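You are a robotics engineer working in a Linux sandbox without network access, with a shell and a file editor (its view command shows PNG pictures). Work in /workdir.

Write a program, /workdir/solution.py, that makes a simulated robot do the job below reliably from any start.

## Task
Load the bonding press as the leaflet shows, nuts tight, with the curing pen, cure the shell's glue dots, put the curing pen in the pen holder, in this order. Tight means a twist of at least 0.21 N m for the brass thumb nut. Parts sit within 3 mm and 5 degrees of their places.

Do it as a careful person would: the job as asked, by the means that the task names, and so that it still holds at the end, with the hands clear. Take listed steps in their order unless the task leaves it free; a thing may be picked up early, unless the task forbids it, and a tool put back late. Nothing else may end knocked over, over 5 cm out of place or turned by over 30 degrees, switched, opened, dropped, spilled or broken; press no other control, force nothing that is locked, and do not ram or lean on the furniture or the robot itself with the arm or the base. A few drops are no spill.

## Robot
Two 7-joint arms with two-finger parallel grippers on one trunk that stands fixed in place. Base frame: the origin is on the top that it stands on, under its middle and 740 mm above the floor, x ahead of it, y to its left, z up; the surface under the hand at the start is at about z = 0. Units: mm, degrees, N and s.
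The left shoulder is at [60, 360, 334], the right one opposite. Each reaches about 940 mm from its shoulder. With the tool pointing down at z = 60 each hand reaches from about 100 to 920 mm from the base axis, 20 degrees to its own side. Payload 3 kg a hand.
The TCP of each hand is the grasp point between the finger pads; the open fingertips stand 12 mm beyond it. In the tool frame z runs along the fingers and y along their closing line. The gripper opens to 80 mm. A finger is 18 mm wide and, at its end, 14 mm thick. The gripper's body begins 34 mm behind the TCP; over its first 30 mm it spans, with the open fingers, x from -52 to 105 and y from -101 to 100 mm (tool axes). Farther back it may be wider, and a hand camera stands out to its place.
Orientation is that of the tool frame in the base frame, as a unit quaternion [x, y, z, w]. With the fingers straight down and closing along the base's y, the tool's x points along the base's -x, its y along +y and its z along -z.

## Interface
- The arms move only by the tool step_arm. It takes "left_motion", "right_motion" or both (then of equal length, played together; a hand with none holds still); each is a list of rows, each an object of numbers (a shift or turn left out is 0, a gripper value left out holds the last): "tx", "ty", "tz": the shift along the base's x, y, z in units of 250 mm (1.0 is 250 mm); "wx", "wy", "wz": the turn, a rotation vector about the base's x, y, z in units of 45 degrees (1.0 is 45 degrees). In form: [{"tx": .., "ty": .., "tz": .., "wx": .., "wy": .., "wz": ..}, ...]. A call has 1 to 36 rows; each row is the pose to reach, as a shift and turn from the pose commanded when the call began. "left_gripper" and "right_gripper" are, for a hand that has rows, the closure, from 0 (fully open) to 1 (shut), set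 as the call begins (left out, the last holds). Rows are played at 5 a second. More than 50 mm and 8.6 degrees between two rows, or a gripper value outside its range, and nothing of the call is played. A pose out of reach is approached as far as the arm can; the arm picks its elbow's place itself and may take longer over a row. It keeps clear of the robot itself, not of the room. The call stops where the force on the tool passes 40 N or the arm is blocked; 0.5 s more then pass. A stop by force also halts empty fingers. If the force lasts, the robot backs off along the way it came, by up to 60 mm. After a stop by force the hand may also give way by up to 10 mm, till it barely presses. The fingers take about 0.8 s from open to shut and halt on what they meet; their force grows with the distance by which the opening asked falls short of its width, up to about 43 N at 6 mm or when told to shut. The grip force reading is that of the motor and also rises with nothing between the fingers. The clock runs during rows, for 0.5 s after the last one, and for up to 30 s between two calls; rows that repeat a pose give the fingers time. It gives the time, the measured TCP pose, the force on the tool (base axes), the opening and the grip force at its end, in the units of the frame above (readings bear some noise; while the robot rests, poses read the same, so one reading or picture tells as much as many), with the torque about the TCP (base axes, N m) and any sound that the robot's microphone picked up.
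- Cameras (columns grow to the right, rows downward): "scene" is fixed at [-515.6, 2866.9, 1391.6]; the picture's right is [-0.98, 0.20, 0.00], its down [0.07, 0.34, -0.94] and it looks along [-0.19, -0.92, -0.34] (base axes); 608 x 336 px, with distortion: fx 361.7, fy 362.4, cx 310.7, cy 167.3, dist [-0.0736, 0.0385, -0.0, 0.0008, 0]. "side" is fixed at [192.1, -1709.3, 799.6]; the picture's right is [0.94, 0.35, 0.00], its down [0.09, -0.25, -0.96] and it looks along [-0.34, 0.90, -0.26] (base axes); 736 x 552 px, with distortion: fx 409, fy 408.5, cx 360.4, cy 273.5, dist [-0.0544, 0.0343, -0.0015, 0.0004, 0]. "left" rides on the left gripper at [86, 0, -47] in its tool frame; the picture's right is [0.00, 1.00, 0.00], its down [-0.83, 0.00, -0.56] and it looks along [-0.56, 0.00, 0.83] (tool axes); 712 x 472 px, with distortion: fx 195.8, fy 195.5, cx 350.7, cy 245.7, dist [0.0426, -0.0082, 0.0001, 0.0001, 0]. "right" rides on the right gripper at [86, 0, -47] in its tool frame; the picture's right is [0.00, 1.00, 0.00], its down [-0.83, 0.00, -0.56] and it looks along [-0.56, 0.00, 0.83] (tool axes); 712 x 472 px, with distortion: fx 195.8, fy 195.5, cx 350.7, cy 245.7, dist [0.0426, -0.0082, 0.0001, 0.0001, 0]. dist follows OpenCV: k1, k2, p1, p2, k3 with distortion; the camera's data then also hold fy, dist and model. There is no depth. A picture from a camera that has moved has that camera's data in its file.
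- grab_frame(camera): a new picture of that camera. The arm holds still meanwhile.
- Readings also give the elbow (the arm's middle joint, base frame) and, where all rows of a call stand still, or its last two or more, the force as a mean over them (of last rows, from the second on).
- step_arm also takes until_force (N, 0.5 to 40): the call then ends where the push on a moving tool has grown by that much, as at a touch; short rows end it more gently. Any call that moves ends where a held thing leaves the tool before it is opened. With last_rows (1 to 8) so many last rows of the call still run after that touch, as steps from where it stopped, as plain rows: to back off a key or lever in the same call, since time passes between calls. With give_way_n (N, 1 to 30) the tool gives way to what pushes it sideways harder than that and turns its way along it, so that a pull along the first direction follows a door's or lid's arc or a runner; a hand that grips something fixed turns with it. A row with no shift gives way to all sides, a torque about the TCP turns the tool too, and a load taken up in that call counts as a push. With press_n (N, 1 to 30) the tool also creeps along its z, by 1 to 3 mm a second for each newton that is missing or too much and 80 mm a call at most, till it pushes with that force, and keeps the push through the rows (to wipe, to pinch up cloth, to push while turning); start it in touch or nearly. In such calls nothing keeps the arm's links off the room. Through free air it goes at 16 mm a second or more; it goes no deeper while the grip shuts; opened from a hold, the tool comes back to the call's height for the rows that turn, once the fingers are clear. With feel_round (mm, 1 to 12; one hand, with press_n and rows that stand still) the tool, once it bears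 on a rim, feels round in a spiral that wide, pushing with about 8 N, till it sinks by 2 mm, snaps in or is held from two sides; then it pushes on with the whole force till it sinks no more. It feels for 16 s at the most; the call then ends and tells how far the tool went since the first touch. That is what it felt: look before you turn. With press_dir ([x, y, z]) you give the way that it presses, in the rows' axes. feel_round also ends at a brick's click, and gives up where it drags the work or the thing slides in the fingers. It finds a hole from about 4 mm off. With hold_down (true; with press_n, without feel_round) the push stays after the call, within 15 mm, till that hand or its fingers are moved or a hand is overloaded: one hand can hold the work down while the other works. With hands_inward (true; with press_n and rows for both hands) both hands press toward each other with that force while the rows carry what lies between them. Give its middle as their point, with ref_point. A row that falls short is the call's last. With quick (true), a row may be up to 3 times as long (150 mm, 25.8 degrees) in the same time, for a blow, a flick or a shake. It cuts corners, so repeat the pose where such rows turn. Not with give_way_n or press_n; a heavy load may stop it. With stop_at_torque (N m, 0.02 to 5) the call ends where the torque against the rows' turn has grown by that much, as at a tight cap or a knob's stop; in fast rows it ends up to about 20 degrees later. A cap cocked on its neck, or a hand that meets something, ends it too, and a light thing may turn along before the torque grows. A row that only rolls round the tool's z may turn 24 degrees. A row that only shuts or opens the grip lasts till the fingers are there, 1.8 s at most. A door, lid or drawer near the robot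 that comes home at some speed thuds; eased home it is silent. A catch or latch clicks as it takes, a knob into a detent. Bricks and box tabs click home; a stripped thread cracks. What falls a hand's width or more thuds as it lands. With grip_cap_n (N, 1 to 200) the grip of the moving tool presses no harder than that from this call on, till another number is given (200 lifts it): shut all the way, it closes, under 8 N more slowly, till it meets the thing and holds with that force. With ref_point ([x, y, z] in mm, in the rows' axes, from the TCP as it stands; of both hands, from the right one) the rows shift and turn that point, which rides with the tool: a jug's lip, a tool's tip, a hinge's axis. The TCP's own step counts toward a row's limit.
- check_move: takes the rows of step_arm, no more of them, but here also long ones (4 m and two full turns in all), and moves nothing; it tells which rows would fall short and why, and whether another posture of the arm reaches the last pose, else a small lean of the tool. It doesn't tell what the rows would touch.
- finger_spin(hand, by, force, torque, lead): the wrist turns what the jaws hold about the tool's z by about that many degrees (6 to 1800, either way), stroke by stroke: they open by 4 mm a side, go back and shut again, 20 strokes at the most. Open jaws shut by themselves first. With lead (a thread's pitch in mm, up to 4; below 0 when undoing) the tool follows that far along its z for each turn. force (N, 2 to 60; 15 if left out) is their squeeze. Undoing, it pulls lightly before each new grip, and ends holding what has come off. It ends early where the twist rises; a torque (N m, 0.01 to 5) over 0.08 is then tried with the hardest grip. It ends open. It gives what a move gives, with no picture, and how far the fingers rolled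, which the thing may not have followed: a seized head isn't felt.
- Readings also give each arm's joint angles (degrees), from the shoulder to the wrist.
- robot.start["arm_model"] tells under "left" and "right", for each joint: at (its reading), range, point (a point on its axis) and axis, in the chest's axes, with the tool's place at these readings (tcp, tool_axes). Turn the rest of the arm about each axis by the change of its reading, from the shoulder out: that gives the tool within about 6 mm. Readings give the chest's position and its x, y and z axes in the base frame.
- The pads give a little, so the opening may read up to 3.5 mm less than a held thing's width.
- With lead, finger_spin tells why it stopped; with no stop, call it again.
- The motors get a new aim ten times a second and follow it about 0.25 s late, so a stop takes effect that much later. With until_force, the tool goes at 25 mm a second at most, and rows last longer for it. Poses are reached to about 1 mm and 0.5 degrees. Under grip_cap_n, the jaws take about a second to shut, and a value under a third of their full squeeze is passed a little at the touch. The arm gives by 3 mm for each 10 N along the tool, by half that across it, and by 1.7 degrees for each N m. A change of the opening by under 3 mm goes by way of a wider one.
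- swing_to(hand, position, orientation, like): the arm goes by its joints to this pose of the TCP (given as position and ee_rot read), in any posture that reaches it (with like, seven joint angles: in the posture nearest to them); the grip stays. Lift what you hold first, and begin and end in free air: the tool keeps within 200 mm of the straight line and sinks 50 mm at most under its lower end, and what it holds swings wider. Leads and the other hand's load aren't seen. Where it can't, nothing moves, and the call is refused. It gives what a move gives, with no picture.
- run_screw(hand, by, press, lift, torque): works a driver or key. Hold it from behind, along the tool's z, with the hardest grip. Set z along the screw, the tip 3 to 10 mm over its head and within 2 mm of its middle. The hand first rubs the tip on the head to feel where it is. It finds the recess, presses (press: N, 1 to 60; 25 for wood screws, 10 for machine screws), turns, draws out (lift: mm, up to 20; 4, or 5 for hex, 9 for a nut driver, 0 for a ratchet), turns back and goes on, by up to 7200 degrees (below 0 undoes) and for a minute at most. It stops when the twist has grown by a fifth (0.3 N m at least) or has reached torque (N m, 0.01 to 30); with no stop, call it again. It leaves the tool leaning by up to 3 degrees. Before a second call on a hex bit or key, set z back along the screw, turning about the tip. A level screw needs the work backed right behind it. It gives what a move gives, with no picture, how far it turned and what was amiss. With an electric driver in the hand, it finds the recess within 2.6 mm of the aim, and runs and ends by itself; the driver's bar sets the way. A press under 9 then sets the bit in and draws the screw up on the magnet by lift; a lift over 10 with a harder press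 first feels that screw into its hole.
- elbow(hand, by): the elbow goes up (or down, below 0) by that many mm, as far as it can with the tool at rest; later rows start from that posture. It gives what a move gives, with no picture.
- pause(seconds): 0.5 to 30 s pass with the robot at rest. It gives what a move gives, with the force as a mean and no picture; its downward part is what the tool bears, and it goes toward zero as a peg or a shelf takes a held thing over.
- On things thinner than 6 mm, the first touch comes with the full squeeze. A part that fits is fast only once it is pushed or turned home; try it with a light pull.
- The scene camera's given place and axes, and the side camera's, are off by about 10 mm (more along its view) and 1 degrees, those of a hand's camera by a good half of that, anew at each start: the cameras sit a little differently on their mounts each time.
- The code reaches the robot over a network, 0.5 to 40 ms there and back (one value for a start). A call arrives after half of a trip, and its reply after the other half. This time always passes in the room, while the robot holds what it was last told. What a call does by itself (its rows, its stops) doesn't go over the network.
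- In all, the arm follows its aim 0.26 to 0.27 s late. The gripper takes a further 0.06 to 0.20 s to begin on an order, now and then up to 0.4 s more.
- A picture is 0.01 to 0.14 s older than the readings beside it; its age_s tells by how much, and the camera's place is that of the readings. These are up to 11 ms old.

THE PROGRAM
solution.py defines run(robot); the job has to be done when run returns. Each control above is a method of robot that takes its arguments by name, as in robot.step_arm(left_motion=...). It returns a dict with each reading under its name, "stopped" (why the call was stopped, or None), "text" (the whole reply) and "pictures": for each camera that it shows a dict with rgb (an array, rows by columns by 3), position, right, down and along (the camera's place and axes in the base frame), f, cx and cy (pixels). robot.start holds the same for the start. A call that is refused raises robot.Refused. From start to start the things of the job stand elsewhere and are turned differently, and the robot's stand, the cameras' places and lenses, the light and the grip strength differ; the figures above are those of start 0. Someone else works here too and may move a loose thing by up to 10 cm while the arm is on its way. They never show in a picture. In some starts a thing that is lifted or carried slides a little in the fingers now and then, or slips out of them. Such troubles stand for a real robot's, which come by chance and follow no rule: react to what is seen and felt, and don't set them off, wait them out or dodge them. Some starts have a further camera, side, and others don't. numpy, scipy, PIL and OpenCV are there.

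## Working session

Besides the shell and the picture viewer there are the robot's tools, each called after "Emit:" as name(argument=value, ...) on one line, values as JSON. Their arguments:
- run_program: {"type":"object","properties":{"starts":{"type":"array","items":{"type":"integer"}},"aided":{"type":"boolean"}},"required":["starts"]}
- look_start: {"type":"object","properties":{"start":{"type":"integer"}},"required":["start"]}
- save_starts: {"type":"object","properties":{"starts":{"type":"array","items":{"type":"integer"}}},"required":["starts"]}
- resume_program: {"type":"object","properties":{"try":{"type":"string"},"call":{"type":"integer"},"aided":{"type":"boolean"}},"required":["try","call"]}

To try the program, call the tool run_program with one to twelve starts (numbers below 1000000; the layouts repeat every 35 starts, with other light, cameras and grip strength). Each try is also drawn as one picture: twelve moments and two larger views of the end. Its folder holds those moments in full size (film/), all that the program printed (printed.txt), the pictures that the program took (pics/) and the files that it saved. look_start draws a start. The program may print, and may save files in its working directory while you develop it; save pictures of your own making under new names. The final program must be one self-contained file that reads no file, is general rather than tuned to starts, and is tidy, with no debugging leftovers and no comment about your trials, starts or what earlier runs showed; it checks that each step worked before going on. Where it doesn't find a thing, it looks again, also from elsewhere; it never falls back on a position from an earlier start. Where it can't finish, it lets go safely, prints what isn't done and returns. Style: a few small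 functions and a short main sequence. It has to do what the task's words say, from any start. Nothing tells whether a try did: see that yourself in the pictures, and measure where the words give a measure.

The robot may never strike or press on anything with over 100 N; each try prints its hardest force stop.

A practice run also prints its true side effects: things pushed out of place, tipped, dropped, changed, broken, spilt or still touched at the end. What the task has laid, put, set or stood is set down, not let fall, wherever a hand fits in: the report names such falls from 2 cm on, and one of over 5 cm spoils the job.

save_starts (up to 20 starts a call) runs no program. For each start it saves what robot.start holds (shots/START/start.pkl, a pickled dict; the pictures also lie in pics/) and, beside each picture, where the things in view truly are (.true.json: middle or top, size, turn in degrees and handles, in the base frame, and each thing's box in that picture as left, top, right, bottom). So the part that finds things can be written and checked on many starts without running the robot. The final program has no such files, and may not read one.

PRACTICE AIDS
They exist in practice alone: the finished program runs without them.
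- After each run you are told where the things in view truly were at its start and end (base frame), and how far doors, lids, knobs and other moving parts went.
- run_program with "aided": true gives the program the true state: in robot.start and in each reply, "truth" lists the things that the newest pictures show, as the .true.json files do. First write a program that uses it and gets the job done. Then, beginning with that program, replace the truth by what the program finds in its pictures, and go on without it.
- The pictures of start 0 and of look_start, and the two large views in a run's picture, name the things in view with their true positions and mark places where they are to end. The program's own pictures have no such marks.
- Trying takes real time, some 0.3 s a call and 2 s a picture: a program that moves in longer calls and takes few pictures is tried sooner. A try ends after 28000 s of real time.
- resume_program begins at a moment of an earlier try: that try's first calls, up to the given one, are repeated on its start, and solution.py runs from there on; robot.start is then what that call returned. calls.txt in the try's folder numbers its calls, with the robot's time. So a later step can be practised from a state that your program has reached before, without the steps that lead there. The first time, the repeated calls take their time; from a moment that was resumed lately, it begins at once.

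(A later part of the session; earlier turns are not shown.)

```bash
cd /workdir; cat src/p6*.py; cat h_log.py; cat lg
```

```text
# ---------------------------------------------------------------- the job

def place(worker, hand, seat):
    """Sets a held thing into its place and looks whether it sits there. A flat part that is a little off is pushed home."""
    worker.set_down(hand, seat)
    if sits_in(measure_at(seat, [hand.look()]), seat):
        return
    for _ in range(4):
        thing = replace(measure_at(seat, worker.views_of(seat.p, 170, (0, 60, -60))), placed=True)
        if sits_in(thing, seat):
            return
        shift = at_height(seat.p - thing.p, 0) + heading(bearing(seat.p - thing.p))
        if not (seat.kind.period and thing.score > seat.kind.sure / 2 and worker.slide(thing, shift)):
            break
    worker.find_again(seat)
    raise Trouble(f'the {seat.kind.name} does not sit in its place')


def load(worker, kind):
    while seats := worker.bench.seats(kind):
        grip = worker.pick_for(seats)
        place(worker, grip.hand, grip.goal)


def spin(hand, by, **limit):
    hand.call(hand.robot.finger_spin, hand=hand.name, by=by, lead=PITCH, **limit)


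def measure_nut(worker, hand, nut):
    """Lets go of a nut and sees how far down its stud it is."""
    worker.let_go(hand, hand.width)
    places = [at_height(nut.p, z) for z in (NUT_SEAT, 102, STUD_START)]
    p, _, score = best_fit(NUT.edges, places, [nut.rot], [hand.look()], RISE, 1.)
    measure_nut.info = p, score
    if score < NUT.sure / 2:
        worker.find_again(nut)
        raise Trouble('a thumb nut is not on its stud')
    nut.p = p


def start_nut(worker):
    """Sets a nut on a stud and turns it till the thread has it."""
    grip = worker.pick_for(worker.bench.seats(NUT))
    hand, nut = grip.hand, grip.goal
    worker.carry(hand, nut)
    spin(hand, 540)
    worker.bench.things.append(nut)
    measure_nut(worker, hand, nut)


def turn_nut(worker, number, torque=None):
    """Tightens a nut; without a torque, only runs it down to just above the plate."""
    nut = worker.bench.placed(NUT)[number]
    grip = worker.choose(nut, [nut], HOLDS[NUT])
    if not grip:
        raise GiveUp('no hand can get at a thumb nut')
    hand = grip.hand
    worker.fly(hand, grip.take.shifted(40 * UP), grip.hold.wide)
    if not worker.close_on(hand, grip.take, grip.hold):
        raise Trouble('the fingers did not get hold of a thumb nut')
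    if torque:
        for _ in range(3):
            spin(hand, 1080, torque=torque)
            if hand.stopped:
                break
    else:
        spin(hand, max(6, (nut.p[2] - NUT_SEAT - 1) / PITCH * 360))
    measure_nut(worker, hand, nut)


def amber_dots(worker):
    views = [view for x in (45, -45) for view in worker.views_of(worker.bench.press.point([x, 0, SHELL_RIM]), 160, (0,), 0)]
    return []


def shine_on(worker, hand, spot):
    """Holds the pen's tip over a glue dot."""
    worker.bring_over(hand, spot)
    worker.check_hold(hand)
    pose = pose_for(hand.held, spot, hand.pose.yaw)
    hand.follow([pose], speed=8, until_force=4)
    hand.settle(pose)
    hand.call(worker.robot.pause, seconds=4.5)
    hand.look()
    hand.follow([pose.shifted(35 * UP)], speed=15)


def cure(worker):
    amber_dots(worker)
    dots = DOTS
    for _ in range(3):
        load(worker, PEN)
        spots = [Thing(PEN, worker.bench.press.point([*dot, NUT_SEAT + 10]), turn(0)) for dot in dots]
        hand = worker.pick_for(spots[:1]).hand
        for spot in spots:
            shine_on(worker, hand, spot)
        place(worker, hand, worker.bench.seats(PEN)[0])
        if not (dots := amber_dots(worker)):
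            return
    raise GiveUp('a glue dot stays amber')


STEPS = [('finding the press and the parts', Worker.get_bearings),
         *((f'loading the {kind.name}' + 's' * (kind is PIN), load, kind) for kind in (PIN, SHELL, DISPLAY, GLASS, PLATE)),
         ('starting the first nut', start_nut),
         ('running it down', turn_nut, 0),
         ('starting the second nut', start_nut),
         *(('tightening a nut', turn_nut, number, TWIST) for number in (1, 0, 1)),
         ('curing the glue dots', cure)]


def retry(worker, step, *arguments):
    for _ in range(10):
        try:
            worker.recover()
            return step(worker, *arguments)
        except Trouble as trouble:
            print('Trying again:', trouble)
    raise GiveUp('it kept going wrong')


def run(robot):
    worker = Worker(robot)
    for number, (_, *step) in enumerate(STEPS):
        try:
            retry(worker, *step)
        except GiveUp as reason:
            print(f'Stopped, since {reason}. Not done:', ', '.join(name for name, *_ in STEPS[number:]))
            break
    worker.finish()
# ---- development log
import re, time, pickle, traceback
np.set_printoptions(precision=1, suppress=True, linewidth=200)
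LOG = open('log.txt', 'w'); DEPTH = [0]; TRUTH = []; PICS = []; T0 = time.time(); CLOCK = [0]; AIDED = [0]
TN = {'locating pin': 'locating pin', 'shell': 'grey cover shell', 'display': 'green display', 'glass': 'cover glass',
      'pressure plate': 'black pressure plate', 'thumb nut': 'brass thumb nut', 'curing pen': 'curing pen', 'fallen pin': 'locating pin', 'fallen pen': 'curing pen'}
def say(*a): print(f'{CLOCK[0]:5.0f} ' + ' ' * DEPTH[0] + ' '.join(map(str, a)), file=LOG, flush=True)
def brief(x):
    if isinstance(x, Pose): return f'({x.p[0]:.1f},{x.p[1]:.1f},{x.p[2]:.1f} y{wrap(x.yaw):.0f} l{x.lean:.0f})'
    if isinstance(x, Thing): return f'<{x.kind.name.split()[-1]} {x.p}' + (f' y{x.yaw:.1f}' if x.kind.period else '') + (f' t{x.tilt:.1f}' if x.tilt > .3 else '') + (f' s{x.score:.2f} m{x.mark:.2f}>' if x.score else '>')
    if isinstance(x, Grip): return f'[{x.hand.name[0]} w{x.hold.wide} {brief(x.take)}->{brief(x.put)}]'
    if isinstance(x, (Hand, Kind)): return x.name
    if isinstance(x, (Worker, Bench, Room, Chart, Hold)): return ''
    if isinstance(x, View): return f'#{x.number}'
    if isinstance(x, (float, np.floating)): return f'{x:.2f}'
    if isinstance(x, Rot): return ''
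    if isinstance(x, np.ndarray): return str(x)
    if isinstance(x, (list, tuple)): return '[' + ' '.join(brief(y) for y in x[:1 if x and isinstance(x[0], Thing) and not x[0].score else 6]) + ']'
    return str(x)
def truth_of(kind, p):
    ts = [t for t in TRUTH if t['name'] == TN.get(kind.name)]
    if not ts: return ''
    t = min(ts, key=lambda t: np.linalg.norm(np.array(t['centre']) - p))
    return f"TRUE{t['centre']} y{t['yaw']} t{t['tilt']} z{t['foot_top_z']}"
def traced(owner, name, after=None):
    f = getattr(owner, name) if owner else globals()[name]
    def g(*a, **k):
        say(name, *filter(None, map(brief, a))); DEPTH[0] += 1
        try: r = f(*a, **k)
        except (Trouble, GiveUp) as e: say('!!', name, e); raise
        finally: DEPTH[0] -= 1
        note = after(r, *a) if after else ''
        if r is not None or note: say(' ->', brief(r) if r is not None else '', note)
        return r
    setattr(owner, name, g) if owner else globals().__setitem__(name, g)
_look = Hand.look
def look(h):
    r = h.robot.grab_frame(camera=h.name); v = View(r['pictures'][h.name], h); v.number = len(PICS); TRUTH[:] = r.get('truth', [])
    p = dict(v.picture); p['rgb'] = cv2.imencode('.png', p['rgb'])[1]
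    PICS.append((h.name, p, tuple(h.pose), h.rot.as_quat(), h.width, list(TRUTH), (h.held.kind.name, h.held.p, h.held.rot.as_quat()) if h.held else None))
    return v
Hand.look = look
_read = Hand.read
def read(h, reply):
    _read(h, reply); CLOCK[0] = reply['clock']
    far = [l[:200] for l in reply['text'].split('\n') if 'out of reach' in l]
    if h.stopped or far: say('STOP', h.name[0], brief(h.pose), 'F', reply[h.name + '_wrist_force'], re.sub(r'stopped in row |\(\w+ hand\)|the force on the tool changed.*|; the comm.*', '', h.stopped or '')[:120], *far, reply[h.name + '_joint angles'] if far else '')
Hand.read = read
def mid(h): return h.p + h.rot.apply(h.held.point([0, 0, max(s[4] for s in h.held.kind.solids) / 2]))
traced(Worker, 'recheck', lambda r, w, t, v: brief(t) + truth_of(t.kind, t.p))
traced(Worker, 'take', lambda r, w, g: f'width {g.hand.width}')
traced(Worker, 'check_hold', lambda r, w, h: f'#{len(PICS)-1} w{h.width} held {h.held.p} centre {mid(h)} ' + truth_of(h.held.kind, h.p))
traced(Worker, 'lower', lambda r, w, h, *a: brief(h.pose) + f" F{h.reply[h.name + '_wrist_force']}")
traced(Worker, 'get_bearings', lambda r, w: '\n'.join(map(brief, w.bench.fixed[:1] + w.bench.fixed[5:] + w.bench.things)) + str([h.mount for h in w.hands]) + str(calibrate.info))
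for n in ('choose', 'slide', 'find_near', 'survey', 'put_back'): traced(Worker, n)
traced(Bench, 'search')
traced(None, 'measure_at', lambda r, g, v: f'off {r.p - g.p} ' + truth_of(g.kind, g.p))
traced(None, 'measure_nut', lambda r, w, h, g: brief(measure_nut.info) + truth_of(g.kind, g.p))
traced(None, 'spin', lambda r, h, *a: brief(h.pose) + f" rolled {h.reply.get('fingers rolled')} w{h.width}")
for n in ('load', 'start_nut', 'turn_nut', 'cure', 'amber_dots'): traced(None, n)
STEPS = [(n, globals().get(f.__name__) or getattr(Worker, f.__name__), *a) for n, f, *a in STEPS]
_W = Worker.__init__
def W(w, robot): _W(w, robot); globals()['WORKER'] = w
Worker.__init__ = W
KN = {k.name: k for k in list(globals().values()) if isinstance(k, Kind)}
def pack(t): return t and (t.kind.name, t.p, t.rot.as_quat(), t.score, t.mark, t.placed)
def unpack(x): return x and Thing(KN[x[0]], np.array(x[1]), Rot.from_quat(x[2]), *x[3:])
_retry = retry; COUNT = [0]; RESUME = None
def retry(w, *a):
    n = COUNT[0]; COUNT[0] += 1
    if RESUME:
        if n < RESUME[1]: return
        if n == RESUME[1]:
            fixed, things, home, low, hs = pickle.load(open(f'{RESUME[0]}/state{n}.pkl', 'rb'))
            w.bench = b = Bench(unpack(fixed[0]), w.hands); b.fixed[5:] = map(unpack, fixed[5:]); b.things = list(map(unpack, things)); b.pen_home = unpack(home); b.low = low.astype(np.float32)
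            for h, x in zip(w.hands, hs): h.mount, h.white, h.parked = x
    if w.bench:
        b = w.bench; say('STATE', n, 'clock', CLOCK[0])
        pickle.dump((list(map(pack, b.fixed)), list(map(pack, b.things)), pack(b.pen_home), b.low.astype(np.uint8), [(h.mount, h.white, h.parked) for h in w.hands]), open(f'state{n}.pkl', 'wb'))
    return _retry(w, *a)
_run = run
def run(robot):
    AIDED[0] = 'truth' in robot.start
    import cProfile, pstats
    prof = cProfile.Profile()
    try: prof.runcall(_run, robot)
    except Exception: say(traceback.format_exc()); print(traceback.format_exc()[-600:])
    pstats.Stats(prof, stream=open('prof.txt', 'w')).sort_stats('cumtime').print_stats(45)
    say('END', round(time.time() - T0))
    pickle.dump((PICS, {h.name: (h.mount, h.white) for h in WORKER.hands}), open('pics.pkl', 'wb'))
#!/bin/bash
# lg run [from-pattern] [width]
grep -v "^ *[0-9]* *search\|check_hold \(left\|right\)$\| take \[\| recheck <\| measure_at <\| lower \(left\|right\)\|STATE\| measure_nut " runs/$1*/log.txt | sed -n "/${2:-.}/,\$p" | sed 's/locating //; s/: it sank and bears again.*/ sank/' | cut -c1-${3:-170}
```

```bash
cd /workdir; cat src/p2*.py
```

```text
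# ---------------------------------------------------------------- seeing

# A colour's range of hue and its usual strength, against the bench taken as white.
COLOURS = {'amber': (0, 35, .4), 'brass': (30, 60, .4), 'green': (62, 115, .4), 'teal': (115, 225, .1),
           'blue': (200, 240, .25), 'purple': (238, 290, .25)}


def channel(view, name):
    """How strongly each pixel shows a colour, about 1 for the real thing; the other names give brightness."""
    if name not in view.maps:
        rgb = view.rgb / view.hand.white.astype(np.float32)
        if name in COLOURS:
            low, high, usual = COLOURS[name]
            rgb = cv2.GaussianBlur(rgb, (0, 0), .6)
            hue, saturation, value = cv2.split(cv2.cvtColor(rgb, cv2.COLOR_RGB2HSV))
            off = abs(wrap(hue - (low + high) / 2))
            strength = np.maximum(rgb @ np.float32([-.69, 1, -.31]), 0) if name == 'teal' else saturation * value
            view.maps[name] = strength / usual * np.clip(((high - low) / 2 - off) / 8 + .5, 0, 1)
        elif name == 'shine':  # the same in the shade as in the light
            view.maps[name] = 5 * np.log(np.maximum(rgb @ np.float32([1, 1, 1]) / 3, .4))
        else:
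            view.maps[name] = (rgb @ np.float32([1, 1, 1]) / 3 - 1) * {'light': 2, 'dark': -2}[name]
    return view.maps[name]


def bench_colour(views):
    points = Chart((330, 0, 0), (250, 600), 15).points(0)
    return np.median(np.concatenate([view.sample(view.rgb, points)[view.sees(points)] for view in views]), 0)


# A model's edge: the channel is higher inside than outside, or just differs if it isn't `signed`. It shows
# where `facing` holds the cosine between its normal and the way to the camera.
Edge = namedtuple('Edge', 'points normals channel facing signed', defaults=[True])
ALL, FAR, NEAR, SIDE = (-2, 2), (-2, 0), (0, 2), (-.14, .14)


def circles(places, radius, z, colour, facing=ALL, sign=1):
    normals = np.array([heading(a) for a in np.arange(0, 360, 7.5 if facing == SIDE else 15 if radius > 6.5 else 22.5)])
    points = np.concatenate([at_height(place, z) + radius * normals for place in places])
    return Edge(points, sign * np.tile(normals, (len(places), 1)), colour, facing)


def line(through, z, colour, facing=ALL, spacing=5.):
    """An edge through some points, with the inside on its right."""
    points, normals = [], []
    for a, b in zip(through, through[1:]):
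        count = int(gap(a, b) / spacing) + 1
        points += list(np.linspace(at_height(a, z), at_height(b, z), 2 * count + 1)[1::2])
        normals += [heading(bearing(np.subtract(b, a)) + 90)] * count
    return Edge(np.array(points), np.array(normals), colour, facing)


def corners(x, y):
    return [(a * x, b * y) for a, b in ((1, 1), (1, -1), (-1, -1), (-1, 1))]


def rectangle(length, width, z, colour, facing=ALL, middle=(0, 0)):
    return line(np.add((corners(length / 2, width / 2) * 2)[:5], middle), z, colour, facing)


def flanks(profile, z, colour):
    """The two sides of something that is as wide to the left of its x axis as to the right."""
    return [line(through, z, colour, ALL, 2.) for through in (profile, [(x, -y) for x, y in profile[::-1]])]


def band(x, radius, colour, signed=True):
    """An edge over the back of a cylinder that lies along x, with the inside toward -x."""
    points = [(x, radius * np.sin(a), radius * (1 + np.cos(a))) for a in np.linspace(-1.4, 1.4, 25)]
    return Edge(np.array(points), np.tile(heading(0), (25, 1)), colour, ALL, signed)


MIDDLE = [(0, 0)]
SHIFT, SLIDE, RISE, FREE = np.eye(6)[:2], np.eye(6)[[0, 1, 5]], np.eye(6)[2:3], np.eye(6)


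def showing(view, edges, p, rot):
    """The parts of the edges that a view can show."""
    shown = []
    for edge in edges:
        points = p + rot.apply(edge.points)
        toward = rot.inv().apply(view.eye - points)[:, :2]
        cosine = (toward * edge.normals[:, :2]).sum(1) / (np.linalg.norm(toward, axis=1) + 1e-6)
        keep = (cosine >= edge.facing[0]) & (cosine < edge.facing[1]) & view.sees(points)
        if keep.sum() > 1:
            shown.append(edge._replace(points=edge.points[keep], normals=edge.normals[keep]))
    return shown


def contrast(view, edges, places, turns, reach):
    """For each trial pose, the mean step of the picture across the edges."""
    steps = []
    for edge in edges:
        probes = np.concatenate([edge.points - reach * edge.normals, edge.points + reach * edge.normals])
        values = view.sample(channel(view, edge.channel), places[:, None] + probes @ turns.transpose(0, 2, 1))
        inside, outside = np.split(values, 2, axis=1)
        steps.append(np.tanh(inside - outside if edge.signed else abs(inside - outside)))
    return np.concatenate(steps, 1).mean(1)


def fit(edges, p, rot, views, moves=SLIDE, step=2.):
    """Moves a model, only in the ways listed (shift and turn, six numbers each), till its edges lie best
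    on those of the pictures. Gives the place, the turn and the contrast."""
    shown = [(view, part) for view in views if (part := showing(view, edges, p, rot))]
    if not shown:
        return p, rot, 0.
    lever = max(np.linalg.norm(edge.points[:, :2], axis=1).max() for edge in edges)
    trials = np.array(list(product([0, 1, -1, 2, -2][:5 if len(moves) < 4 else 3], repeat=len(moves)))) @ moves
    for _ in range(30):
        places = p + step * trials[:, :3]
        turns = Rot.from_rotvec(step / max(lever, 25) * trials[:, 3:]) * rot
        scores = np.mean([contrast(view, part, places, turns.as_matrix(), max(step, np.linalg.norm(p - view.eye) / 220))
                          for view, part in shown], 0)
        best = scores.argmax()
        p, rot = places[best], turns[best]
        if best == 0 or len(moves) < 4 and abs(trials[best]).max() < 1.5:
            step /= 2
        if step < .1:
            break
    return p, rot, scores[best]


def best_fit(edges, places, rots, views, moves, step=2.):
    return max((fit(edges, p, rot, views, moves, step) for p, rot in product(places, rots)), key=lambda result: result[2])


class Chart:
    """A level patch of the room, drawn from the views that look at each of its points most squarely."""

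    def __init__(self, centre, half, cell):
        self.cell, self.level = cell, centre[2]
        self.x, self.y = (centre[k] + cell * np.arange(-(half[k] // cell), half[k] // cell + 1) for k in (0, 1))
        self.sources = {}

    def points(self, z):
        x, y = np.meshgrid(self.x, self.y, indexing='ij')
        return np.stack([x, y, np.full_like(x, self.level + z, float)], -1)

    def draw(self, views, z, name, count=3, least=1, treat=lambda layer: layer):
        """The median of a channel over the best views at each point; 0 where too few see it."""
        key = z, *views
        if key not in self.sources:
            points = self.points(z)
            pixels = [view.pixels(points).astype(np.float32) for view in views]
            costs = np.array([np.where(view.holds(where), view.remoteness(points), np.inf)
                              for view, where in zip(views, pixels)], np.float32)
            order = np.argsort(costs, 0)[:5]
            seen = np.isfinite(np.take_along_axis(costs, order, 0))
            self.sources[key] = pixels, np.where(seen, order, order[:1]), seen.sum(0)
        pixels, order, seen = self.sources[key]
        layers = np.array([treat(cv2.remap(channel(view, name), where, None, cv2.INTER_LINEAR, borderMode=cv2.BORDER_REPLICATE))
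                           for view, where in zip(views, pixels)])
        return np.median(np.take_along_axis(layers, order[:count], 0), 0) * (seen >= least)

    def spots(self, views, z, sign, radius):
        """How much lighter (or darker) each point is than the circle round it, in the direction where that is least."""
        def treat(layer):
            layer = cv2.GaussianBlur(sign * layer, (0, 0), radius / 4.5 / self.cell)
            shifts = [np.round(heading(a)[:2] * radius / self.cell).astype(int) for a in range(0, 180, 30)]
            return layer - np.max([np.roll(layer, s, (0, 1)) + np.roll(layer, -s, (0, 1)) for s in shifts], 0) / 2
        return self.draw(views, z, 'shine', 5, 2, treat)

    def kernel(self, edge, yaw, reach):
        radius = int((np.linalg.norm(edge.points[:, :2], axis=1).max() + reach) / self.cell) + 2
        kernel = np.zeros((2 * radius + 1,) * 2, np.float32)
        for shift in np.array([-1, -.5, .5, 1]) * reach:
            cells = np.round(turn(yaw).apply(edge.points + shift * edge.normals)[:, :2] / self.cell).astype(int) + radius
            np.add.at(kernel, tuple(cells.T), -np.sign(shift) / 2 / len(cells))
        return cv2.GaussianBlur(kernel, (0, 0), .6)

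    def match(self, views, edges, yaws, reach=4.):
        """At each point, how well the worst of the edges matches at the best of the yaws, and that yaw."""
        images = [self.draw(views, float(edge.points[0, 2]), edge.channel) for edge in edges]
        images = [np.minimum(image, 1) if edge.channel in COLOURS else image for image, edge in zip(images, edges)]
        scores = np.array([np.min([cv2.filter2D(image, -1, self.kernel(edge, yaw, reach))
                                   for image, edge in zip(images, edges)], 0) for yaw in yaws])
        return scores.max(0), np.asarray(yaws)[scores.argmax(0)]

    def peaks(self, scores, yaws, count=1, apart=20):
        """The highest scores, each with its place and yaw."""
        scores, points, found = scores.copy(), self.points(0), []
        for _ in range(count):
            cell = np.unravel_index(scores.argmax(), scores.shape)
            found.append((float(scores[cell]), points[cell], float(yaws[cell])))
            scores[np.linalg.norm(points - points[cell], axis=-1) < apart] = -9
        return found


# ---------------------------------------------------------------- the press and the cameras' mounts

DECK = 64.  # the height of the press's deck
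HOLES = corners(36, 36.5)  # in the press's frame, whose x runs from stud to stud
STUDS = [(78, 0), (-78, 0)]
RING = [circles(MIDDLE, 6.25, DECK, 'light'), circles(MIDDLE, 4.25, DECK, 'light', sign=-1)]


def find_press(views):
    """The rough middle and yaw of the press's dark deck."""
    chart = Chart((330, 0, 0), (330, 660), 4)
    (score, p, yaw), = chart.peaks(*chart.match(views, [rectangle(188, 106, DECK, 'dark')], np.arange(0, 180, 6), 16))
    if score < .3:
        raise Trouble('the press is not in sight')
    return p, yaw


def ring_pixels(view, p, yaw):
    """The pixels at which a view shows the bright rings round the four pin holes, by the hole's number."""
    found = {}
    for k, hole in enumerate(HOLES):
        chart = Chart(p + turn(yaw).apply(at_height(hole, 0)), (27, 27), 1)
        (_, place, _), = chart.peaks(*chart.match([view], RING, [0], 1.5))
        place, _, score = fit(RING, place, turn(0), [view], SHIFT, 1.)
        if score > .3 and view.sees(place + UP * DECK):
            found[k] = view.pixels(place + UP * DECK)
    return found if len(found) > 2 else {}


def calibrate(views, p, yaw):
    """Fits the cameras' mounts and the press's place to the rings, as seen in the views."""
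    hands = list({view.hand: 0 for view in views})
    holes = np.array([at_height(hole, DECK) for hole in HOLES])

    def misses(x):
        for k, hand in enumerate(hands):
            hand.mount = x[3 + 6 * k:9 + 6 * k].copy()
        places = at_height(x, 0) + turn(x[2]).apply(holes)
        return np.concatenate([(view.pixels(places[list(rings)]) - list(rings.values())).ravel() for view, rings in seen]
                              + [hand.mount * np.repeat([.02, .2], 3) for hand in hands])

    x = np.concatenate([p[:2], [yaw]] + [hand.mount for hand in hands])
    for _ in range(2):
        seen = [(view, rings) for view in views if (rings := ring_pixels(view, at_height(x, 0), x[2]))]
        if any(sum(view.hand is hand for view, _ in seen) < 3 for hand in hands):
            raise Trouble("the press's pin holes are not in sight")
        for scale in (4, 1, .3):
            x = least_squares(misses, x, loss='cauchy', f_scale=scale).x
    calibrate.info = np.median(abs(misses(x))), np.mean(abs(misses(x)) > 1), len(seen), len(views)
    return at_height(x, 0), x[2]
```

```bash
cd /workdir; cat src/p3*.py
```

```text
# ---------------------------------------------------------------- the things on the bench

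@dataclass(eq=False)
class Kind:
    """A sort of thing, in its own frame: origin under its middle, x along its length."""
    name: str
    marks: list  # the edges by which it is found
    edges: list  # the edges by which it is measured
    solids: list  # (x, y, length, width, height) blocks; width 0 makes a cylinder
    period: float = 180  # the turn after which it looks the same; 0 where it is round
    sure: float = .3  # the least contrast of the real thing
    entry: float = 5  # how far above its seat it is still free
    drop: float = 30  # from how far above its seat it is lowered
    play: float = 2  # stopping higher than this, it has not gone in
    close: list = None  # the edges that show in the fingers and on the press, if they are not the same

    @property
    def moves(self):
        return SLIDE if self.period else SHIFT


@dataclass(eq=False)
class Thing:
    kind: Kind
    p: np.ndarray
    rot: Rot
    score: float = 0.
    mark: float = 0.
    placed: bool = False
    checked: bool = False

    @property
    def yaw(self):
        return bearing(self.rot.apply([1, 0, 0]))

    @property
    def tilt(self):
        return np.degrees(np.arccos(np.clip(self.rot.apply(UP)[2], -1, 1)))

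    def point(self, local):
        return self.p + self.rot.apply(local)

    def within(self, frame):
        return Thing(self.kind, frame.rot.inv().apply(self.p - frame.p), frame.rot.inv() * self.rot)

    def out_of(self, frame):
        return Thing(self.kind, frame.p + frame.rot.apply(self.p), frame.rot * self.rot)

    def taken_as(self, kind):
        """A fallen thing described from its foot, where it is to be stood up as another kind."""
        if kind is self.kind:
            return self
        _, _, length, width, _ = self.kind.solids[0]
        return Thing(kind, self.point([-length / 2, 0, width / 2]), self.rot * Rot.from_euler('y', 90, degrees=True))


def block_corners(x, y, length, width, height):
    outline = corners(length / 2, width / 2) if width else [length / 2 * heading(a)[:2] for a in range(0, 360, 30)]
    return np.array([(x + u, y + v, z) for u, v in outline for z in (0, height)])


def slanted(edge, x, up):
    """An edge printed on a sheet that leans back by 27 degrees."""
    lean = Rot.from_euler('x', 63, degrees=True)
    return edge._replace(points=lean.apply(edge.points + [x, up, 0]), normals=lean.apply(edge.normals))


def wedge(width, height):
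    return [(0, 40 + z / 2, width, 90, z + 12) for z in np.arange(0, height, 12)]


DOTS = corners(45, 19)
PLATE_TOP = 17.7
SHELL_FLOOR, SHELL_RIM, GLASS_TOP = DECK + 3, DECK + 13, DECK + 17
RIM_CLEAR = SHELL_RIM + 13  # the lowest TCP height at which the fingertips clear the shell
STUD_START = 106.  # the foot of a nut that rests on a stud's tip
NUT_SEAT = GLASS_TOP + PLATE_TOP
PITCH = 1.25
TWIST = .3  # N m
MARK = .22

PIN = Kind('locating pin', [], [circles(MIDDLE, r, 30, 'shine') for r in (4.4, 5.1)], [(0, 0, 14, 0, 31)], 0, .25, 13, 40, 4,
           [circles(MIDDLE, 4.7, 30.2, 'shine', NEAR)])
SHELL = Kind('shell', [circles(DOTS, 4.5, 12, 'amber')], [circles(DOTS, 4.5, 13, 'amber')], [(0, 0, 104, 58, 13)], 180, .47, 24, 45, 4)
DISPLAY = Kind('display', [rectangle(56, 20, 12, 'green')], [rectangle(56, 20, 9, 'green'), rectangle(56, 20, 9, 'light')],
               [(0, 0, 64, 26, 9)], 180, .3, 15, 35, 9)
GLASS = Kind('glass', [rectangle(104, 58, 12, 'teal')], [rectangle(104, 58, 4, 'teal', FAR), rectangle(104, 58, 0, 'teal', NEAR)],
             [(0, 0, 104, 58, 4)], 180, .25, 11, 35)
PLATE = Kind('pressure plate', [circles(DOTS, 10, 18, 'brass'), rectangle(188, 60, 12, 'dark')],
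             [circles(DOTS, 9.5, PLATE_TOP, 'brass'), circles(DOTS, 7, PLATE_TOP, 'brass', sign=-1)],
             [(0, 0, 188, 60, 18), (0, 0, 32, 0, 45)], 180, .33, 33, 50)
NUT = Kind('thumb nut', [circles(MIDDLE, 14, 12, 'brass')],
           [circles(MIDDLE, 14, 14, 'brass', FAR), circles(MIDDLE, 4.2, 14, 'brass', NEAR, -1)], [(0, 0, 28, 0, 14)], 0, .4, 8, 35, 3)
PEN = Kind('curing pen', [circles(MIDDLE, 10, 110, 'purple')],
           [circles(MIDDLE, 8.5, 119.5, 'purple', FAR)] + [circles(MIDDLE, 9, z, 'purple', SIDE) for z in (60, 70, 105, 115)],
           [(0, 0, 18, 0, 122)], 0, .3, 55, 70, 5)
LYING_PIN = Kind('fallen pin', flanks([(-6, 5.5), (13, 5.5)], 7, 'shine'),
                 flanks([(-15.5, 0), (-15.5, 3.6), (-5.5, 3.6), (-5.5, 6.3), (9, 6.3), (15.3, 4.3), (15.3, 0)], 7, 'shine')
                 + [band(-5.5, 7, 'shine', signed=False)], [(0, 0, 31, 14, 14)], 360, .33)
LYING_PEN = Kind('fallen pen', [rectangle(92, 18, 9, 'purple', middle=(15, 0)), rectangle(6, 18, 15, 'light', middle=(-29, 0))],
                 flanks([(-31, 0), (-31, 9), (57, 9), (61, 5), (61, 0)], 9, 'purple') + [band(-27.5, 9, 'light')],
                 [(0, 0, 122, 18, 18)], 360, .4)
FALLEN = {PIN: LYING_PIN, PEN: LYING_PEN}
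LEAFLET = Kind('leaflet', [rectangle(116, 40, 40, 'dark', middle=(100, 22)), rectangle(80, 40, 44, 'dark', middle=(-100, 24))],
               [line([(205, 0), (-205, 0)], 0, 'light', spacing=7), slanted(rectangle(114, 64, 0, 'dark'), 101, 46)],
               wedge(440, 265), 360, .25)
CARD = Kind('card', [rectangle(140, 12, 0, 'dark')], [rectangle(140, 12, 3, 'dark')], wedge(210, 125), 360)
PRESS = Kind('press', [], [], [(0, 0, 200, 120, 8), (0, 0, 188, 106, DECK), (56, 0, 9, 22, 85), (-56, 0, 9, 22, 85)]
             + [(x, y, 10, 0, 111) for x, y in STUDS])
HOLDER = Kind('pen holder', [], [], [(0, 0, 80, 80, 10), (0, 0, 38, 0, 55)])
ARM_BASE = Kind('arm base', [], [], [(0, 0, 140, 0, 430), (0, 0, 168, 0, 2), (-60, 0, 186, 196, 25), (-70, 0, 170, 140, 140)])
TRUNK = Kind('trunk', [], [], [(0, 0, 104, 0, 330), (0, 0, 124, 0, 2), (-96, 0, 110, 0, 900)])
WALL = Kind('wall', [], [], [(470, 0, 100, 1900, 45), (560, 0, 140, 1900, 900)])  # from the press
SEATS = {PIN: [(*hole, DECK - 10) for hole in HOLES], SHELL: [(0, 0, DECK)], DISPLAY: [(0, 0, SHELL_FLOOR)],
         GLASS: [(0, 0, SHELL_RIM)], PLATE: [(0, 0, GLASS_TOP)], NUT: [(*stud, STUD_START) for stud in STUDS]}


def measure(kind, p, yaw, views):
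    """Fits a thing that stands level; the glass may also lie on its rest, at any slope."""
    views = sorted((view for view in views if view.sees(p + UP * kind.edges[0].points[0, 2])), key=lambda view: view.remoteness(p))[:4]
    if kind is GLASS:
        p, rot, _ = best_fit(kind.edges, [p + UP * z for z in (0, 7, 14)], [turn(yaw)], views, SLIDE)
        return Thing(kind, *fit(kind.edges, p, rot, views, FREE))
    if kind is LYING_PIN:
        places = [p + shift * heading(yaw) for shift in (-5, 0, 5)]
        return Thing(kind, *best_fit(kind.edges, places, [turn(yaw), turn(yaw + 180)], views, SLIDE, 1.))
    return Thing(kind, *fit(kind.edges, p, turn(yaw), views, kind.moves, max(2, kind.solids[0][2] / 70)))


def measure_at(seat, views):
    """Fits a part at its place or close to it; the display may have come to rest aslant."""
    kind, edges = seat.kind, seat.kind.close or seat.kind.edges
    p, rot, score = fit(edges, seat.p, seat.rot, views, kind.moves, 1. if len(views) < 2 else 3.)
    return Thing(kind, *fit(edges, p, rot, views, FREE, .5)) if kind is DISPLAY else Thing(kind, p, rot, score)


def sits_in(thing, seat):
    return (thing.score > thing.kind.sure / 2 and np.linalg.norm(thing.p - seat.p) < 2.5
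            and np.degrees((thing.rot * seat.rot.inv()).magnitude()) < 4)


class Bench:
    """Where everything is, and how much room that leaves."""

    def __init__(self, press, hands):
        self.press, self.pen_home = press, None
        self.fixed = [press, Thing(TRUNK, np.zeros(3), turn(0)), Thing(WALL, press.p, turn(0))]
        self.fixed += [Thing(ARM_BASE, at_height(hand.base, 0), turn(0)) for hand in hands]
        self.things = []
        self.grid = Chart(press.p + [70, 0, 0], (560, 1000), 2)
        self.top = Chart(press.p + [46, 0, 0], (372, 670), 2)
        self.low = np.zeros((len(self.grid.x), len(self.grid.y)), np.float32)

    def placed(self, kind):
        return [thing for thing in self.things if thing.kind is kind and thing.placed]

    def loose(self, kind):
        return [thing for thing in self.things if thing.kind in (kind, FALLEN.get(kind)) and (kind is PEN or not thing.placed)]

    def seats(self, kind):
        """The empty places that are meant for a kind."""
        seats = [self.pen_home] if kind is PEN else [Thing(kind, self.press.point(p), self.press.rot) for p in SEATS[kind]]
        return [replace(seat, placed=True) for seat in seats if all(gap(seat.p, thing.p) > 10 for thing in self.placed(kind))]

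    def levels(self):
        """Charts of the surfaces on the press that something may have fallen on."""
        return [Chart(at_height(self.press.p, z), (110, 110), 2) for z in (DECK, SHELL_RIM, GLASS_TOP, NUT_SEAT)]

    def cells(self, points):
        return tuple(((points[..., k] - axis[0]) / self.grid.cell + .5).clip(0, len(axis) - 1).astype(int)
                     for k, axis in enumerate((self.grid.x, self.grid.y)))

    def on_top(self, p):
        return self.top.x[0] + 60 < p[0] < self.top.x[-1] - 60 and self.top.y[0] + 60 < p[1] < self.top.y[-1] - 60

    def fill(self, heights, points, z):
        cv2.fillConvexPoly(heights, cv2.convexHull(np.int32(np.stack(self.cells(points)[::-1], -1))), float(z))

    def heights(self, without=()):
        """The height of what stands on each cell of the grid."""
        blocks = [thing.point(block_corners(*solid)) for thing in self.fixed + self.things if thing not in without
                  for solid in thing.kind.solids]
        heights = np.zeros_like(self.low)
        for block in sorted(blocks, key=lambda block: block[:, 2].max()):
            self.fill(heights, block, block[:, 2].max())
        return np.maximum(heights, self.low)

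    def unknown_part(self, view, heights, level):
        """The view without what is known to stand above a level."""
        height, width = view.open.shape
        rays = view.rays(np.stack(np.meshgrid(np.arange(1.5, width, 4), np.arange(1.5, height, 4)), -1))
        rays /= -np.minimum(rays[..., 2:], -.05)
        levels = [*np.arange(level + 1.5, 130, 6), *np.arange(130, view.eye[2] - 30, 25)]
        known = np.any([heights[self.cells(view.eye + rays * (view.eye[2] - z))] > z for z in levels], 0)
        return view.without(cv2.dilate(cv2.resize(np.uint8(known), (width, height)), np.ones((5, 5))) > 0)

    def search(self, kind, views, chart, yaws=None, count=1):
        """The things of a kind that the views show on a chart, outside what is known to be there."""
        heights = self.heights()
        floor = heights[self.cells(chart.points(0))] - chart.level
        free = (floor > -1) & (floor < (17 if kind is GLASS else 1))
        if not free.any() or not views:
            return []
        if kind in (PIN, LYING_PIN):  # they have no colour, so that parts of other things could pass for them
            views = [self.unknown_part(view, heights, chart.level) for view in views]
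        if kind is PIN:
            foot = cv2.dilate(chart.spots(views, 0., -1, 15), np.ones((3, 3)))
            scores = np.sqrt(chart.spots(views, 31., 1, 7.5).clip(0, 1) * foot.clip(0, .8))
            yaws = 0 * scores
        else:
            scores, yaws = chart.match(views, kind.marks, np.arange(0, kind.period or 1, 6) if yaws is None else yaws)
        peaks = chart.peaks(np.where(free, scores, -9), yaws, count + 2)
        things = [replace(measure(kind, p, yaw, views), mark=score) for score, p, yaw in peaks if score > MARK]
        found = []
        for thing in sorted(things, key=lambda thing: -thing.mark * max(thing.score, 0)):
            if all(gap(thing.p, other.p) > 13 for other in found):
                found.append(thing)
        self.log = found
        return [thing for thing in found if thing.score > kind.sure][:count]

    def note_racks(self, views, chart):
        """Marks the blue rack and the glass's rest as obstacles."""
        points = chart.points(0)
        blue = (chart.draw(views, 6., 'blue') > .4) & (points[..., 0] < self.top.x[-1] - 30)
        blue = cv2.morphologyEx(np.uint8(blue), cv2.MORPH_CLOSE, np.ones((11, 11)))
        count, labels = cv2.connectedComponents(cv2.dilate(blue, np.ones((3, 3))))
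        for label in range(1, count):
            self.fill(self.low, points[labels == label], 14)

    def take_stock(self, views):
        """Finds the furniture first, so that what is printed on it isn't taken for a part. Tells whether all is there."""
        back = Chart(self.press.p + [290, 0, 0], (130, 670), 2)
        for kind in LEAFLET, CARD:
            self.fixed += self.search(kind, views, back, yaws=np.arange(-117, -62, 3))
        for pen in self.search(PEN, views, self.top):
            self.pen_home = measure(PEN, pen.p + 6 * UP, 0, views)
            self.things.append(replace(self.pen_home, placed=True))
            self.fixed.append(Thing(HOLDER, at_height(self.pen_home.p, 0), turn(0)))
        self.note_racks(views, self.top)
        for kind in PLATE, SHELL, DISPLAY, NUT, GLASS, PIN:
            self.things += self.search(kind, views, self.top, count=len(SEATS[kind]))
        found = Counter(thing.kind for thing in self.fixed + self.things)
        return all(found[kind] == len(SEATS[kind]) for kind in SEATS) and all(found[kind] for kind in (LEAFLET, CARD, PEN))
```

```bash
cd /workdir; cat src/p4*.py; cat dev.py
```

```text
# ---------------------------------------------------------------- finding room for the hand

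def block_points(low, high, spacing=6.):
    """Points all over the surface of a block."""
    points = np.array(list(product(*(np.linspace(a, b, int((b - a) / spacing) + 2) for a, b in zip(low, high)))))
    return points[(np.isclose(points, low) | np.isclose(points, high)).any(1)]


@lru_cache
def hand_points(opening):
    """The hand's surface in the tool frame, and how much of a margin each point keeps from what is below it."""
    half = opening / 2
    fingers = [((-9.5, half, -8), (9.5, half + 13.5, 12)), ((-13, half + 6, -24), (13, half + 20, -8)),
               ((-13, half + 12, -35), (13, half + 27, -24))]
    blocks = [block_points(*block, 4.) * [1, side, 1] for block in fingers for side in (1, -1)]
    blocks += [block_points(*block) for block in (((-22, -101, -60), (22, 101, -35)), ((-31, -102, -115), (31, 102, -60)),
                                                  ((-53, -19, -90), (-28, 19, -44)), ((70, -19, -80), (110, 19, -36)),
                                                  ((30, -8, -95), (70, 8, -60)))]
    points = np.concatenate(blocks + [block_points((-50, -50, -300), (50, 92, -110), 14.)])
    return points, np.clip(-points[:, 2] / 35, 0, 1)


@lru_cache
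def thing_points(kind):
    return np.concatenate([block_points((x - length / 2, y - (width or length) / 2, 0), (x + length / 2, y + (width or length) / 2, height))
                           for x, y, length, width, height in kind.solids])


class Room:
    """Tells by how many mm a hand, and what it carries, clears everything; -1 where it doesn't."""
    MARGINS = 0, 2, 4, 8, 12

    def __init__(self, bench, without=()):
        self.cells, heights = bench.cells, bench.heights(without)
        self.maps = [cv2.dilate(heights, cv2.getStructuringElement(cv2.MORPH_ELLIPSE, (m + 1, m + 1))) for m in self.MARGINS]

    def __call__(self, pose, opening, held=None):
        points, weights = hand_points(round(opening))
        if held:
            load = held.point(thing_points(held.kind))
            points, weights = np.concatenate([points, load]), np.concatenate([weights, np.ones(len(load))])
        points = pose.p + points @ pose.rot.as_matrix().T
        cells, z = self.cells(points), points[:, 2]
        for margin, heights in zip(self.MARGINS[::-1], self.maps[::-1]):
            close = z - weights * margin <= heights[cells]
            if not close.any():
                return margin
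            cells, z, weights = (cells[0][close], cells[1][close]), z[close], weights[close]
        return -1

    def along(self, start, end, opening, held=None):
        count = int(gap(start.p, end.p) / 12) + 2
        return min(self(end._replace(p=p), opening, held) for p in np.linspace(start.p, end.p, count))


def route(hand, start, end, room, opening, held=None):
    """The lowest clear way from one pose to another: up, round the arm's base, and down."""
    def lifted(pose, z):
        azimuth, radius, _, roll, lean = hand.polar(pose)
        while radius < 400 and (radius < 200 + z / 5 or hand.slack(hand.unpolar(azimuth, radius, z, roll, lean)) < 0 < hand.slack(pose)):
            radius += 10
        return hand.unpolar(azimuth, radius, z, roll, lean) if z > pose.p[2] else pose

    for z in np.arange(max(start.p[2], end.p[2], 100), 460, 15):
        first, last = lifted(start, z), lifted(end, z)
        path = [first] + hand.arc(first, last)
        if (all(room(pose.shifted(-8 * UP), opening, held) >= 8 for pose in path)
                and all(gap(a.p, b.p) < 1 or room.along(a, b, opening, held) >= 0 for a, b in ((start, first), (last, end)))):
            return path + [end]
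    return None


# ---------------------------------------------------------------- choosing a grip

class Hold(namedtuple('Hold', 'height width wide narrow turns leans ahead', defaults=[0])):
    """A way to hold a thing: the TCP's height over its foot, the width between the pads, the openings to come and
    to leave with, the hand's turns against it (None for any), the leans by merit, and how far ahead the TCP is."""

    def pose(self, thing, yaw, lean):
        return Pose(thing.point([0, 0, self.height]) + self.ahead * heading(yaw), wrap(yaw), lean)


ANY_LEAN = 10, 0, 20, -10, 30, 40, 50, 55
HOLDS = {
    PIN: [Hold(24, 14, 30, 24, None, ANY_LEAN), Hold(24, 14, 21, 21, None, ANY_LEAN), Hold(24, 14, 21, 21, None, (30, 40, 50, 55), 6)],
    SHELL: [Hold(16, 58, 76, 65, (0, 180), (10, 0, 20, 30, -10)), Hold(16, 58, 66, 65, (0, 180), (10, 0, 20, 30, 40, -10))],
    DISPLAY: [Hold(16, 26, 44, 34, (0, 180), (0,)), Hold(16, 26, 33, 34, (0, 180), (0,))],
    GLASS: [Hold(12.8, 58, 76, 65, (0, 180), (0,)), Hold(12.8, 58, 66, 65, (0, 180), (0,))],
    PLATE: [Hold(38, 32, 52, 44, None, (0, 10, 20, 30))],
    NUT: [Hold(16, 28, 46, 38, None, (0,)), Hold(16, 28, 36, 38, None, (0,))],
    PEN: [Hold(111, 18, 40, 30, None, (0, 10, 20, 30, 40))],
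    LYING_PIN: [Hold(16.2, 14, 30, 24, (0,), (45, 40, 50, 35), 10), Hold(15.5, 14, 30, 24, (180,), (-20, -15, -10), -10)],
    LYING_PEN: [Hold(16.5, 18, 36, 30, (0,), (45, 40, 35, 30), 45), Hold(15.5, 18, 36, 30, (180,), (-20, -15, -10), -45)],
}
# Ways that only do for setting a thing down in a better place.
SPARE_HOLDS = {
    DISPLAY: [Hold(16, 26, 36, 34, (0, 180), (10, 20, 30, 40, -10, -20)), Hold(16, 64, 76, 74, (90, -90), (0, 10, 20, 30, 40, -10, -20))],
    PLATE: [Hold(38, 32, 44, 44, None, (40, 50, 60, -10))],
    NUT: [Hold(16, 28, 38, 38, None, (10, 20, 30, 40, 45, -10, -20))],
    LYING_PIN: [Hold(13.5, 14, 24, 22, (0, 180), (0,)), Hold(16.2, 14, 22, 22, (0, 180), (10, 20, 30, 40, 50, -10, -20)),
                Hold(13.5, 31, 42, 40, (90, -90), (0,)), Hold(16.2, 31, 42, 40, (90, -90), (15, 30, 45, -15))],
    LYING_PEN: [Hold(16.2, 18, 30, 28, (0, 180), (0, 10, 20, 30, 40, -10, -20), ahead) for ahead in (0, 35, -35)],
}
Grip = namedtuple('Grip', 'hand hold thing take put goal')


def strain(hand, pose, room):
    """A price for working close to things, or near the ends of the arm's range."""
    return {0: 60, 2: 25, 4: 8, 8: 2}.get(room, 0) + abs(hand.polar(pose)[3]) / 25 + max(0, 25 - hand.slack(pose)) / 2.5


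def has_reach(hand, pose):
    return min(hand.slack(pose.shifted(UP * rise)) for rise in (0, 40, 80)) > 0


def takes(hands, thing, holds, room):
    """The ways to take hold of a thing, each with its price."""
    for hand, (rank, hold) in product(hands, enumerate(holds)):
        for (order, lean), swing in product(enumerate(hold.leans), hold.turns or range(0, 360, 15)):
            pose = hold.pose(thing, thing.yaw + swing, lean)
            if has_reach(hand, pose) and (margin := room(pose, hold.wide)) >= 0:
                yield strain(hand, pose, margin) + 4 * order + 6 * rank + 5 * hand.parked, hand, hold, pose


def pose_for(held, goal, yaw):
    """The hand's pose, at about that yaw, in which a held thing stands as the goal."""
    held = held.taken_as(goal.kind)
    up = held.rot.apply(UP)
    pose = Pose(goal.p, yaw, np.degrees(np.arctan2(up[0], -up[2])))
    if goal.kind.period:
        pose = pose._replace(yaw=yaw + wrap(goal.yaw - held.out_of(pose).yaw, goal.kind.period))
    return pose.shifted(-pose.rot.apply(held.p))


def puts(hand, held, goal, opening, room):
    """The ways to set a held thing down as the goal, each with its price."""
    for yaw in np.arange(0, 360, goal.kind.period or 30):
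        pose = pose_for(held, goal, yaw)
        if has_reach(hand, pose) and (margin := room(pose.shifted(goal.kind.play * UP), opening)) >= 0:
            yield strain(hand, pose, margin), pose


def grips(hands, thing, goals, holds, room):
    """The ways to take a thing and set it down as one of the goals, each with its price, the best first."""
    known, options = {}, []
    for (price, hand, hold, take), (number, goal) in product(takes(hands, thing, holds, room), enumerate(goals)):
        key = hand, hold, goal, take.lean, hold.turns and round(take.yaw)
        if key not in known:
            known[key] = list(puts(hand, thing.within(take), goal, hold.narrow, room))
        options += [(price + more + number, Grip(hand, hold, thing, take, put, goal)) for more, put in known[key]]
    return sorted(options, key=lambda option: option[0])


def slides(bench, hands, thing):
    """The straight ways on which a thing can be slid to where it is easily gripped, the best first."""
    room, outline, options = Room(bench, [thing]), thing.point(thing_points(thing.kind)), []
    downhill = at_height(thing.rot.apply(UP), 0)
    for way in map(heading, range(0, 360, 20)):
        start = least = room.maps[1][bench.cells(outline)].sum()
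        for length in range(10, 220, 10):
            touching = room.maps[1][bench.cells(outline + length * way)].sum()
            if touching > least + start / 10 or not bench.on_top(thing.p + length * way):
                break
            least = min(least, touching)
            moved = Thing(thing.kind, at_height(thing.p + length * way, 0), turn(thing.yaw))
            if (length > 25 and touching == 0 and all(gap(moved.p, hand.base) > 280 for hand in hands)
                    and any(price < 22 for price, *_ in takes(hands, moved, HOLDS[thing.kind][:1], room))):
                options.append((length - 250 * way @ downhill, (length + 10) * way))
                break
    return [shift for _, shift in sorted(options, key=lambda option: option[0])]


def touches(hands, thing, shift, room):
    """The poses in which the fingertips can bear on a thing all the way, as (hand, opening, pose), the best first."""
    top = thing.kind.solids[0][4]
    local = thing.rot.inv().apply(shift / np.linalg.norm(shift))
    spots = {PLATE: [(x, 0) for x in (35, -35, 75, -75)], SHELL: [(x, 0) for x in (0, 45, -45)],
             DISPLAY: [(x, 0) for x in (0, 22, -22)], GLASS: [(local[0] * 15, local[1] * 10)]}.get(thing.kind, MIDDLE)
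    opening, options = 30 * (thing.kind is GLASS), []
    for hand, (rank, spot), lean, swing in product(hands, enumerate(spots), (0, 15, 30, -15, 45, 55)[:1 if opening else 6],
                                                   (90, -90) if opening else range(0, 360, 20)):
        pose = Pose(thing.point([*spot, 3 if thing.kind is SHELL and not rank else top]), thing.yaw + swing, lean)
        pose = pose.shifted(pose.rot.apply([9 * np.sign(lean), 0, -12]))
        ends = pose.shifted(2 * UP), pose.shifted(2 * UP + shift)
        if all(has_reach(hand, end) for end in ends) and (margin := room.along(*ends, opening)) >= 0:
            options.append((strain(hand, pose, margin) + abs(lean) / 3 + 3 * bool(rank) + 5 * hand.parked, (hand, opening, pose)))
    return [touch for _, touch in sorted(options, key=lambda option: option[0])]


def free_spots(bench, thing, count=4):
    """Clear places on the bench where a thing can be set down."""
    clear = cv2.distanceTransform(np.uint8(bench.heights([thing]) == 0), cv2.DIST_L2, 3) * bench.grid.cell
    chart = Chart((400, bench.press.p[1] / 2, 0), (120, 380), 10)
    points = chart.points(0)
    need = max(solid[2] for solid in thing.kind.solids) / 2 + 10
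    clear = clear[bench.cells(points)]
    scores = np.where(clear > min(need, 60), np.minimum(clear, need + 55) - abs(points[..., 1]) / 15, -99)
    spots = [Thing(thing.kind, p, turn(yaw)) for score, p, _ in chart.peaks(scores + 90, scores, count, 70) if score > 0
             for yaw in np.arange(0, thing.kind.period or 1, 45)]
    blocked = Room(bench, [thing]).maps[3] > 0
    return [spot for spot in spots if not blocked[bench.cells(spot.point(thing_points(thing.kind)))].any()]
import pickle,glob,time,sys,os
from lib import *
np.set_printoptions(precision=2,suppress=True,linewidth=160)
def mkhands(s=0):
    class Rb: pass
    rb=Rb(); rb.start=pickle.load(open(f'shots/{s%35}/start.pkl','rb'))
    return {n:Hand(rb,n) for n in ('left','right')}
def load(s,run='01[67]'):
    log,truth=pickle.load(open(glob.glob(f'runs/{run}_start{s}/log.pkl')[0],'rb')); H=mkhands(s); out=[]
    for tag,n,p,pose,w in log:
        p=dict(p); p['rgb']=cv2.imdecode(p['rgb'],1); H[n].pose=Pose(*pose); H[n].width=w; H[n].p=H[n].pose.p
        H[n].rot=Rot.from_matrix(np.array([p['right'],p['down'],p['along']]).T@np.array([[0,1,0],[-.8277,0,-.5611],[-.5611,0,.8277]]))
        v=View(p,H[n]); v.tool=H[n].pose; v.tag=tag; out.append(v)
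    return H,out,truth
def save(n,im): cv2.imwrite('v/'+n+'.png',np.ascontiguousarray(np.clip(im,0,255).astype(np.uint8)[...,::-1] if im.ndim==3 else np.clip(im,0,255).astype(np.uint8)))
def ortho(v,c,z,hx,hy,res,im=None):
    a,b=np.meshgrid(np.arange(-hx,hx+1e-6,res),np.arange(-hy,hy+1e-6,res),indexing='ij')
    uv=v.pixels(np.stack([c[0]+a,c[1]+b,z+0*a],-1)).astype(np.float32)
    return cv2.remap(v.rgb if im is None else im,uv[...,0],uv[...,1],cv2.INTER_CUBIC)
def tile(ims,n):
    ims=list(ims)
    while len(ims)%n: ims.append(ims[0]*0)
    return np.vstack([np.hstack(ims[i:i+n]) for i in range(0,len(ims),n)])
STARTS=[0,1,2,3,4,5,6,7,8,9,10,11,12,13,33]

def loadc(s):
    H,V,T=load(s); q,y,c=pickle.load(open('cal.pkl','rb'))[s]
    for n in H: H[n].mount,H[n].white=c[n]
    return H,V,T,(q,y)
def tof(T,v): 
    ts=[t for t in T if t['name']==v.tag]; return min(ts,key=lambda t:gap(t['centre'],v.tool.p))
STARTS.remove(12)

def runpics(run):
    d=glob.glob(f'runs/{run}*')[0] if not os.path.isdir(f'runs/{run}') else f'runs/{run}'
    P,cal=pickle.load(open(d+'/pics.pkl','rb')); s=int(d.split('start')[1]); H=mkhands(0); out=[]
    for n in H: H[n].mount,H[n].white=cal[n]
    for n,p,pose,q,w,T,held in P:
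        p=dict(p); p['rgb']=cv2.imdecode(p['rgb'],1); h=H[n]; h.pose=Pose(*pose); h.p=h.pose.p; h.rot=Rot.from_quat(q); h.width=w
        v=View(p,h); v.tool=h.pose; v.T=T; v.held=held; v.trot=h.rot; v.number=len(out); out.append(v)
    return H,out
def zoom(v,p,half=40,k=4):
    u=v.pixels(np.array(p,float)).round().astype(int)
    im=cv2.copyMakeBorder(v.rgb,half,half,half,half,cv2.BORDER_CONSTANT); u=np.clip(u,0,[v.rgb.shape[1]-1,v.rgb.shape[0]-1])
    return cv2.resize(im[u[1]:u[1]+2*half,u[0]:u[0]+2*half],None,fx=k,fy=k,interpolation=cv2.INTER_CUBIC)

KINDS={k.name:k for k in (PIN,SHELL,DISPLAY,GLASS,PLATE,NUT,PEN)}
TN = {'locating pin': 'locating pin', 'shell': 'grey cover shell', 'display': 'green display', 'glass': 'cover glass',
      'pressure plate': 'black pressure plate', 'thumb nut': 'brass thumb nut', 'curing pen': 'curing pen'}
def true_near(v,kind,p):
    ts=[t for t in v.T if t['name']==TN[kind.name]]
    return min(ts,key=lambda t:np.linalg.norm(np.array(t['centre'])-p)) if ts else None
```

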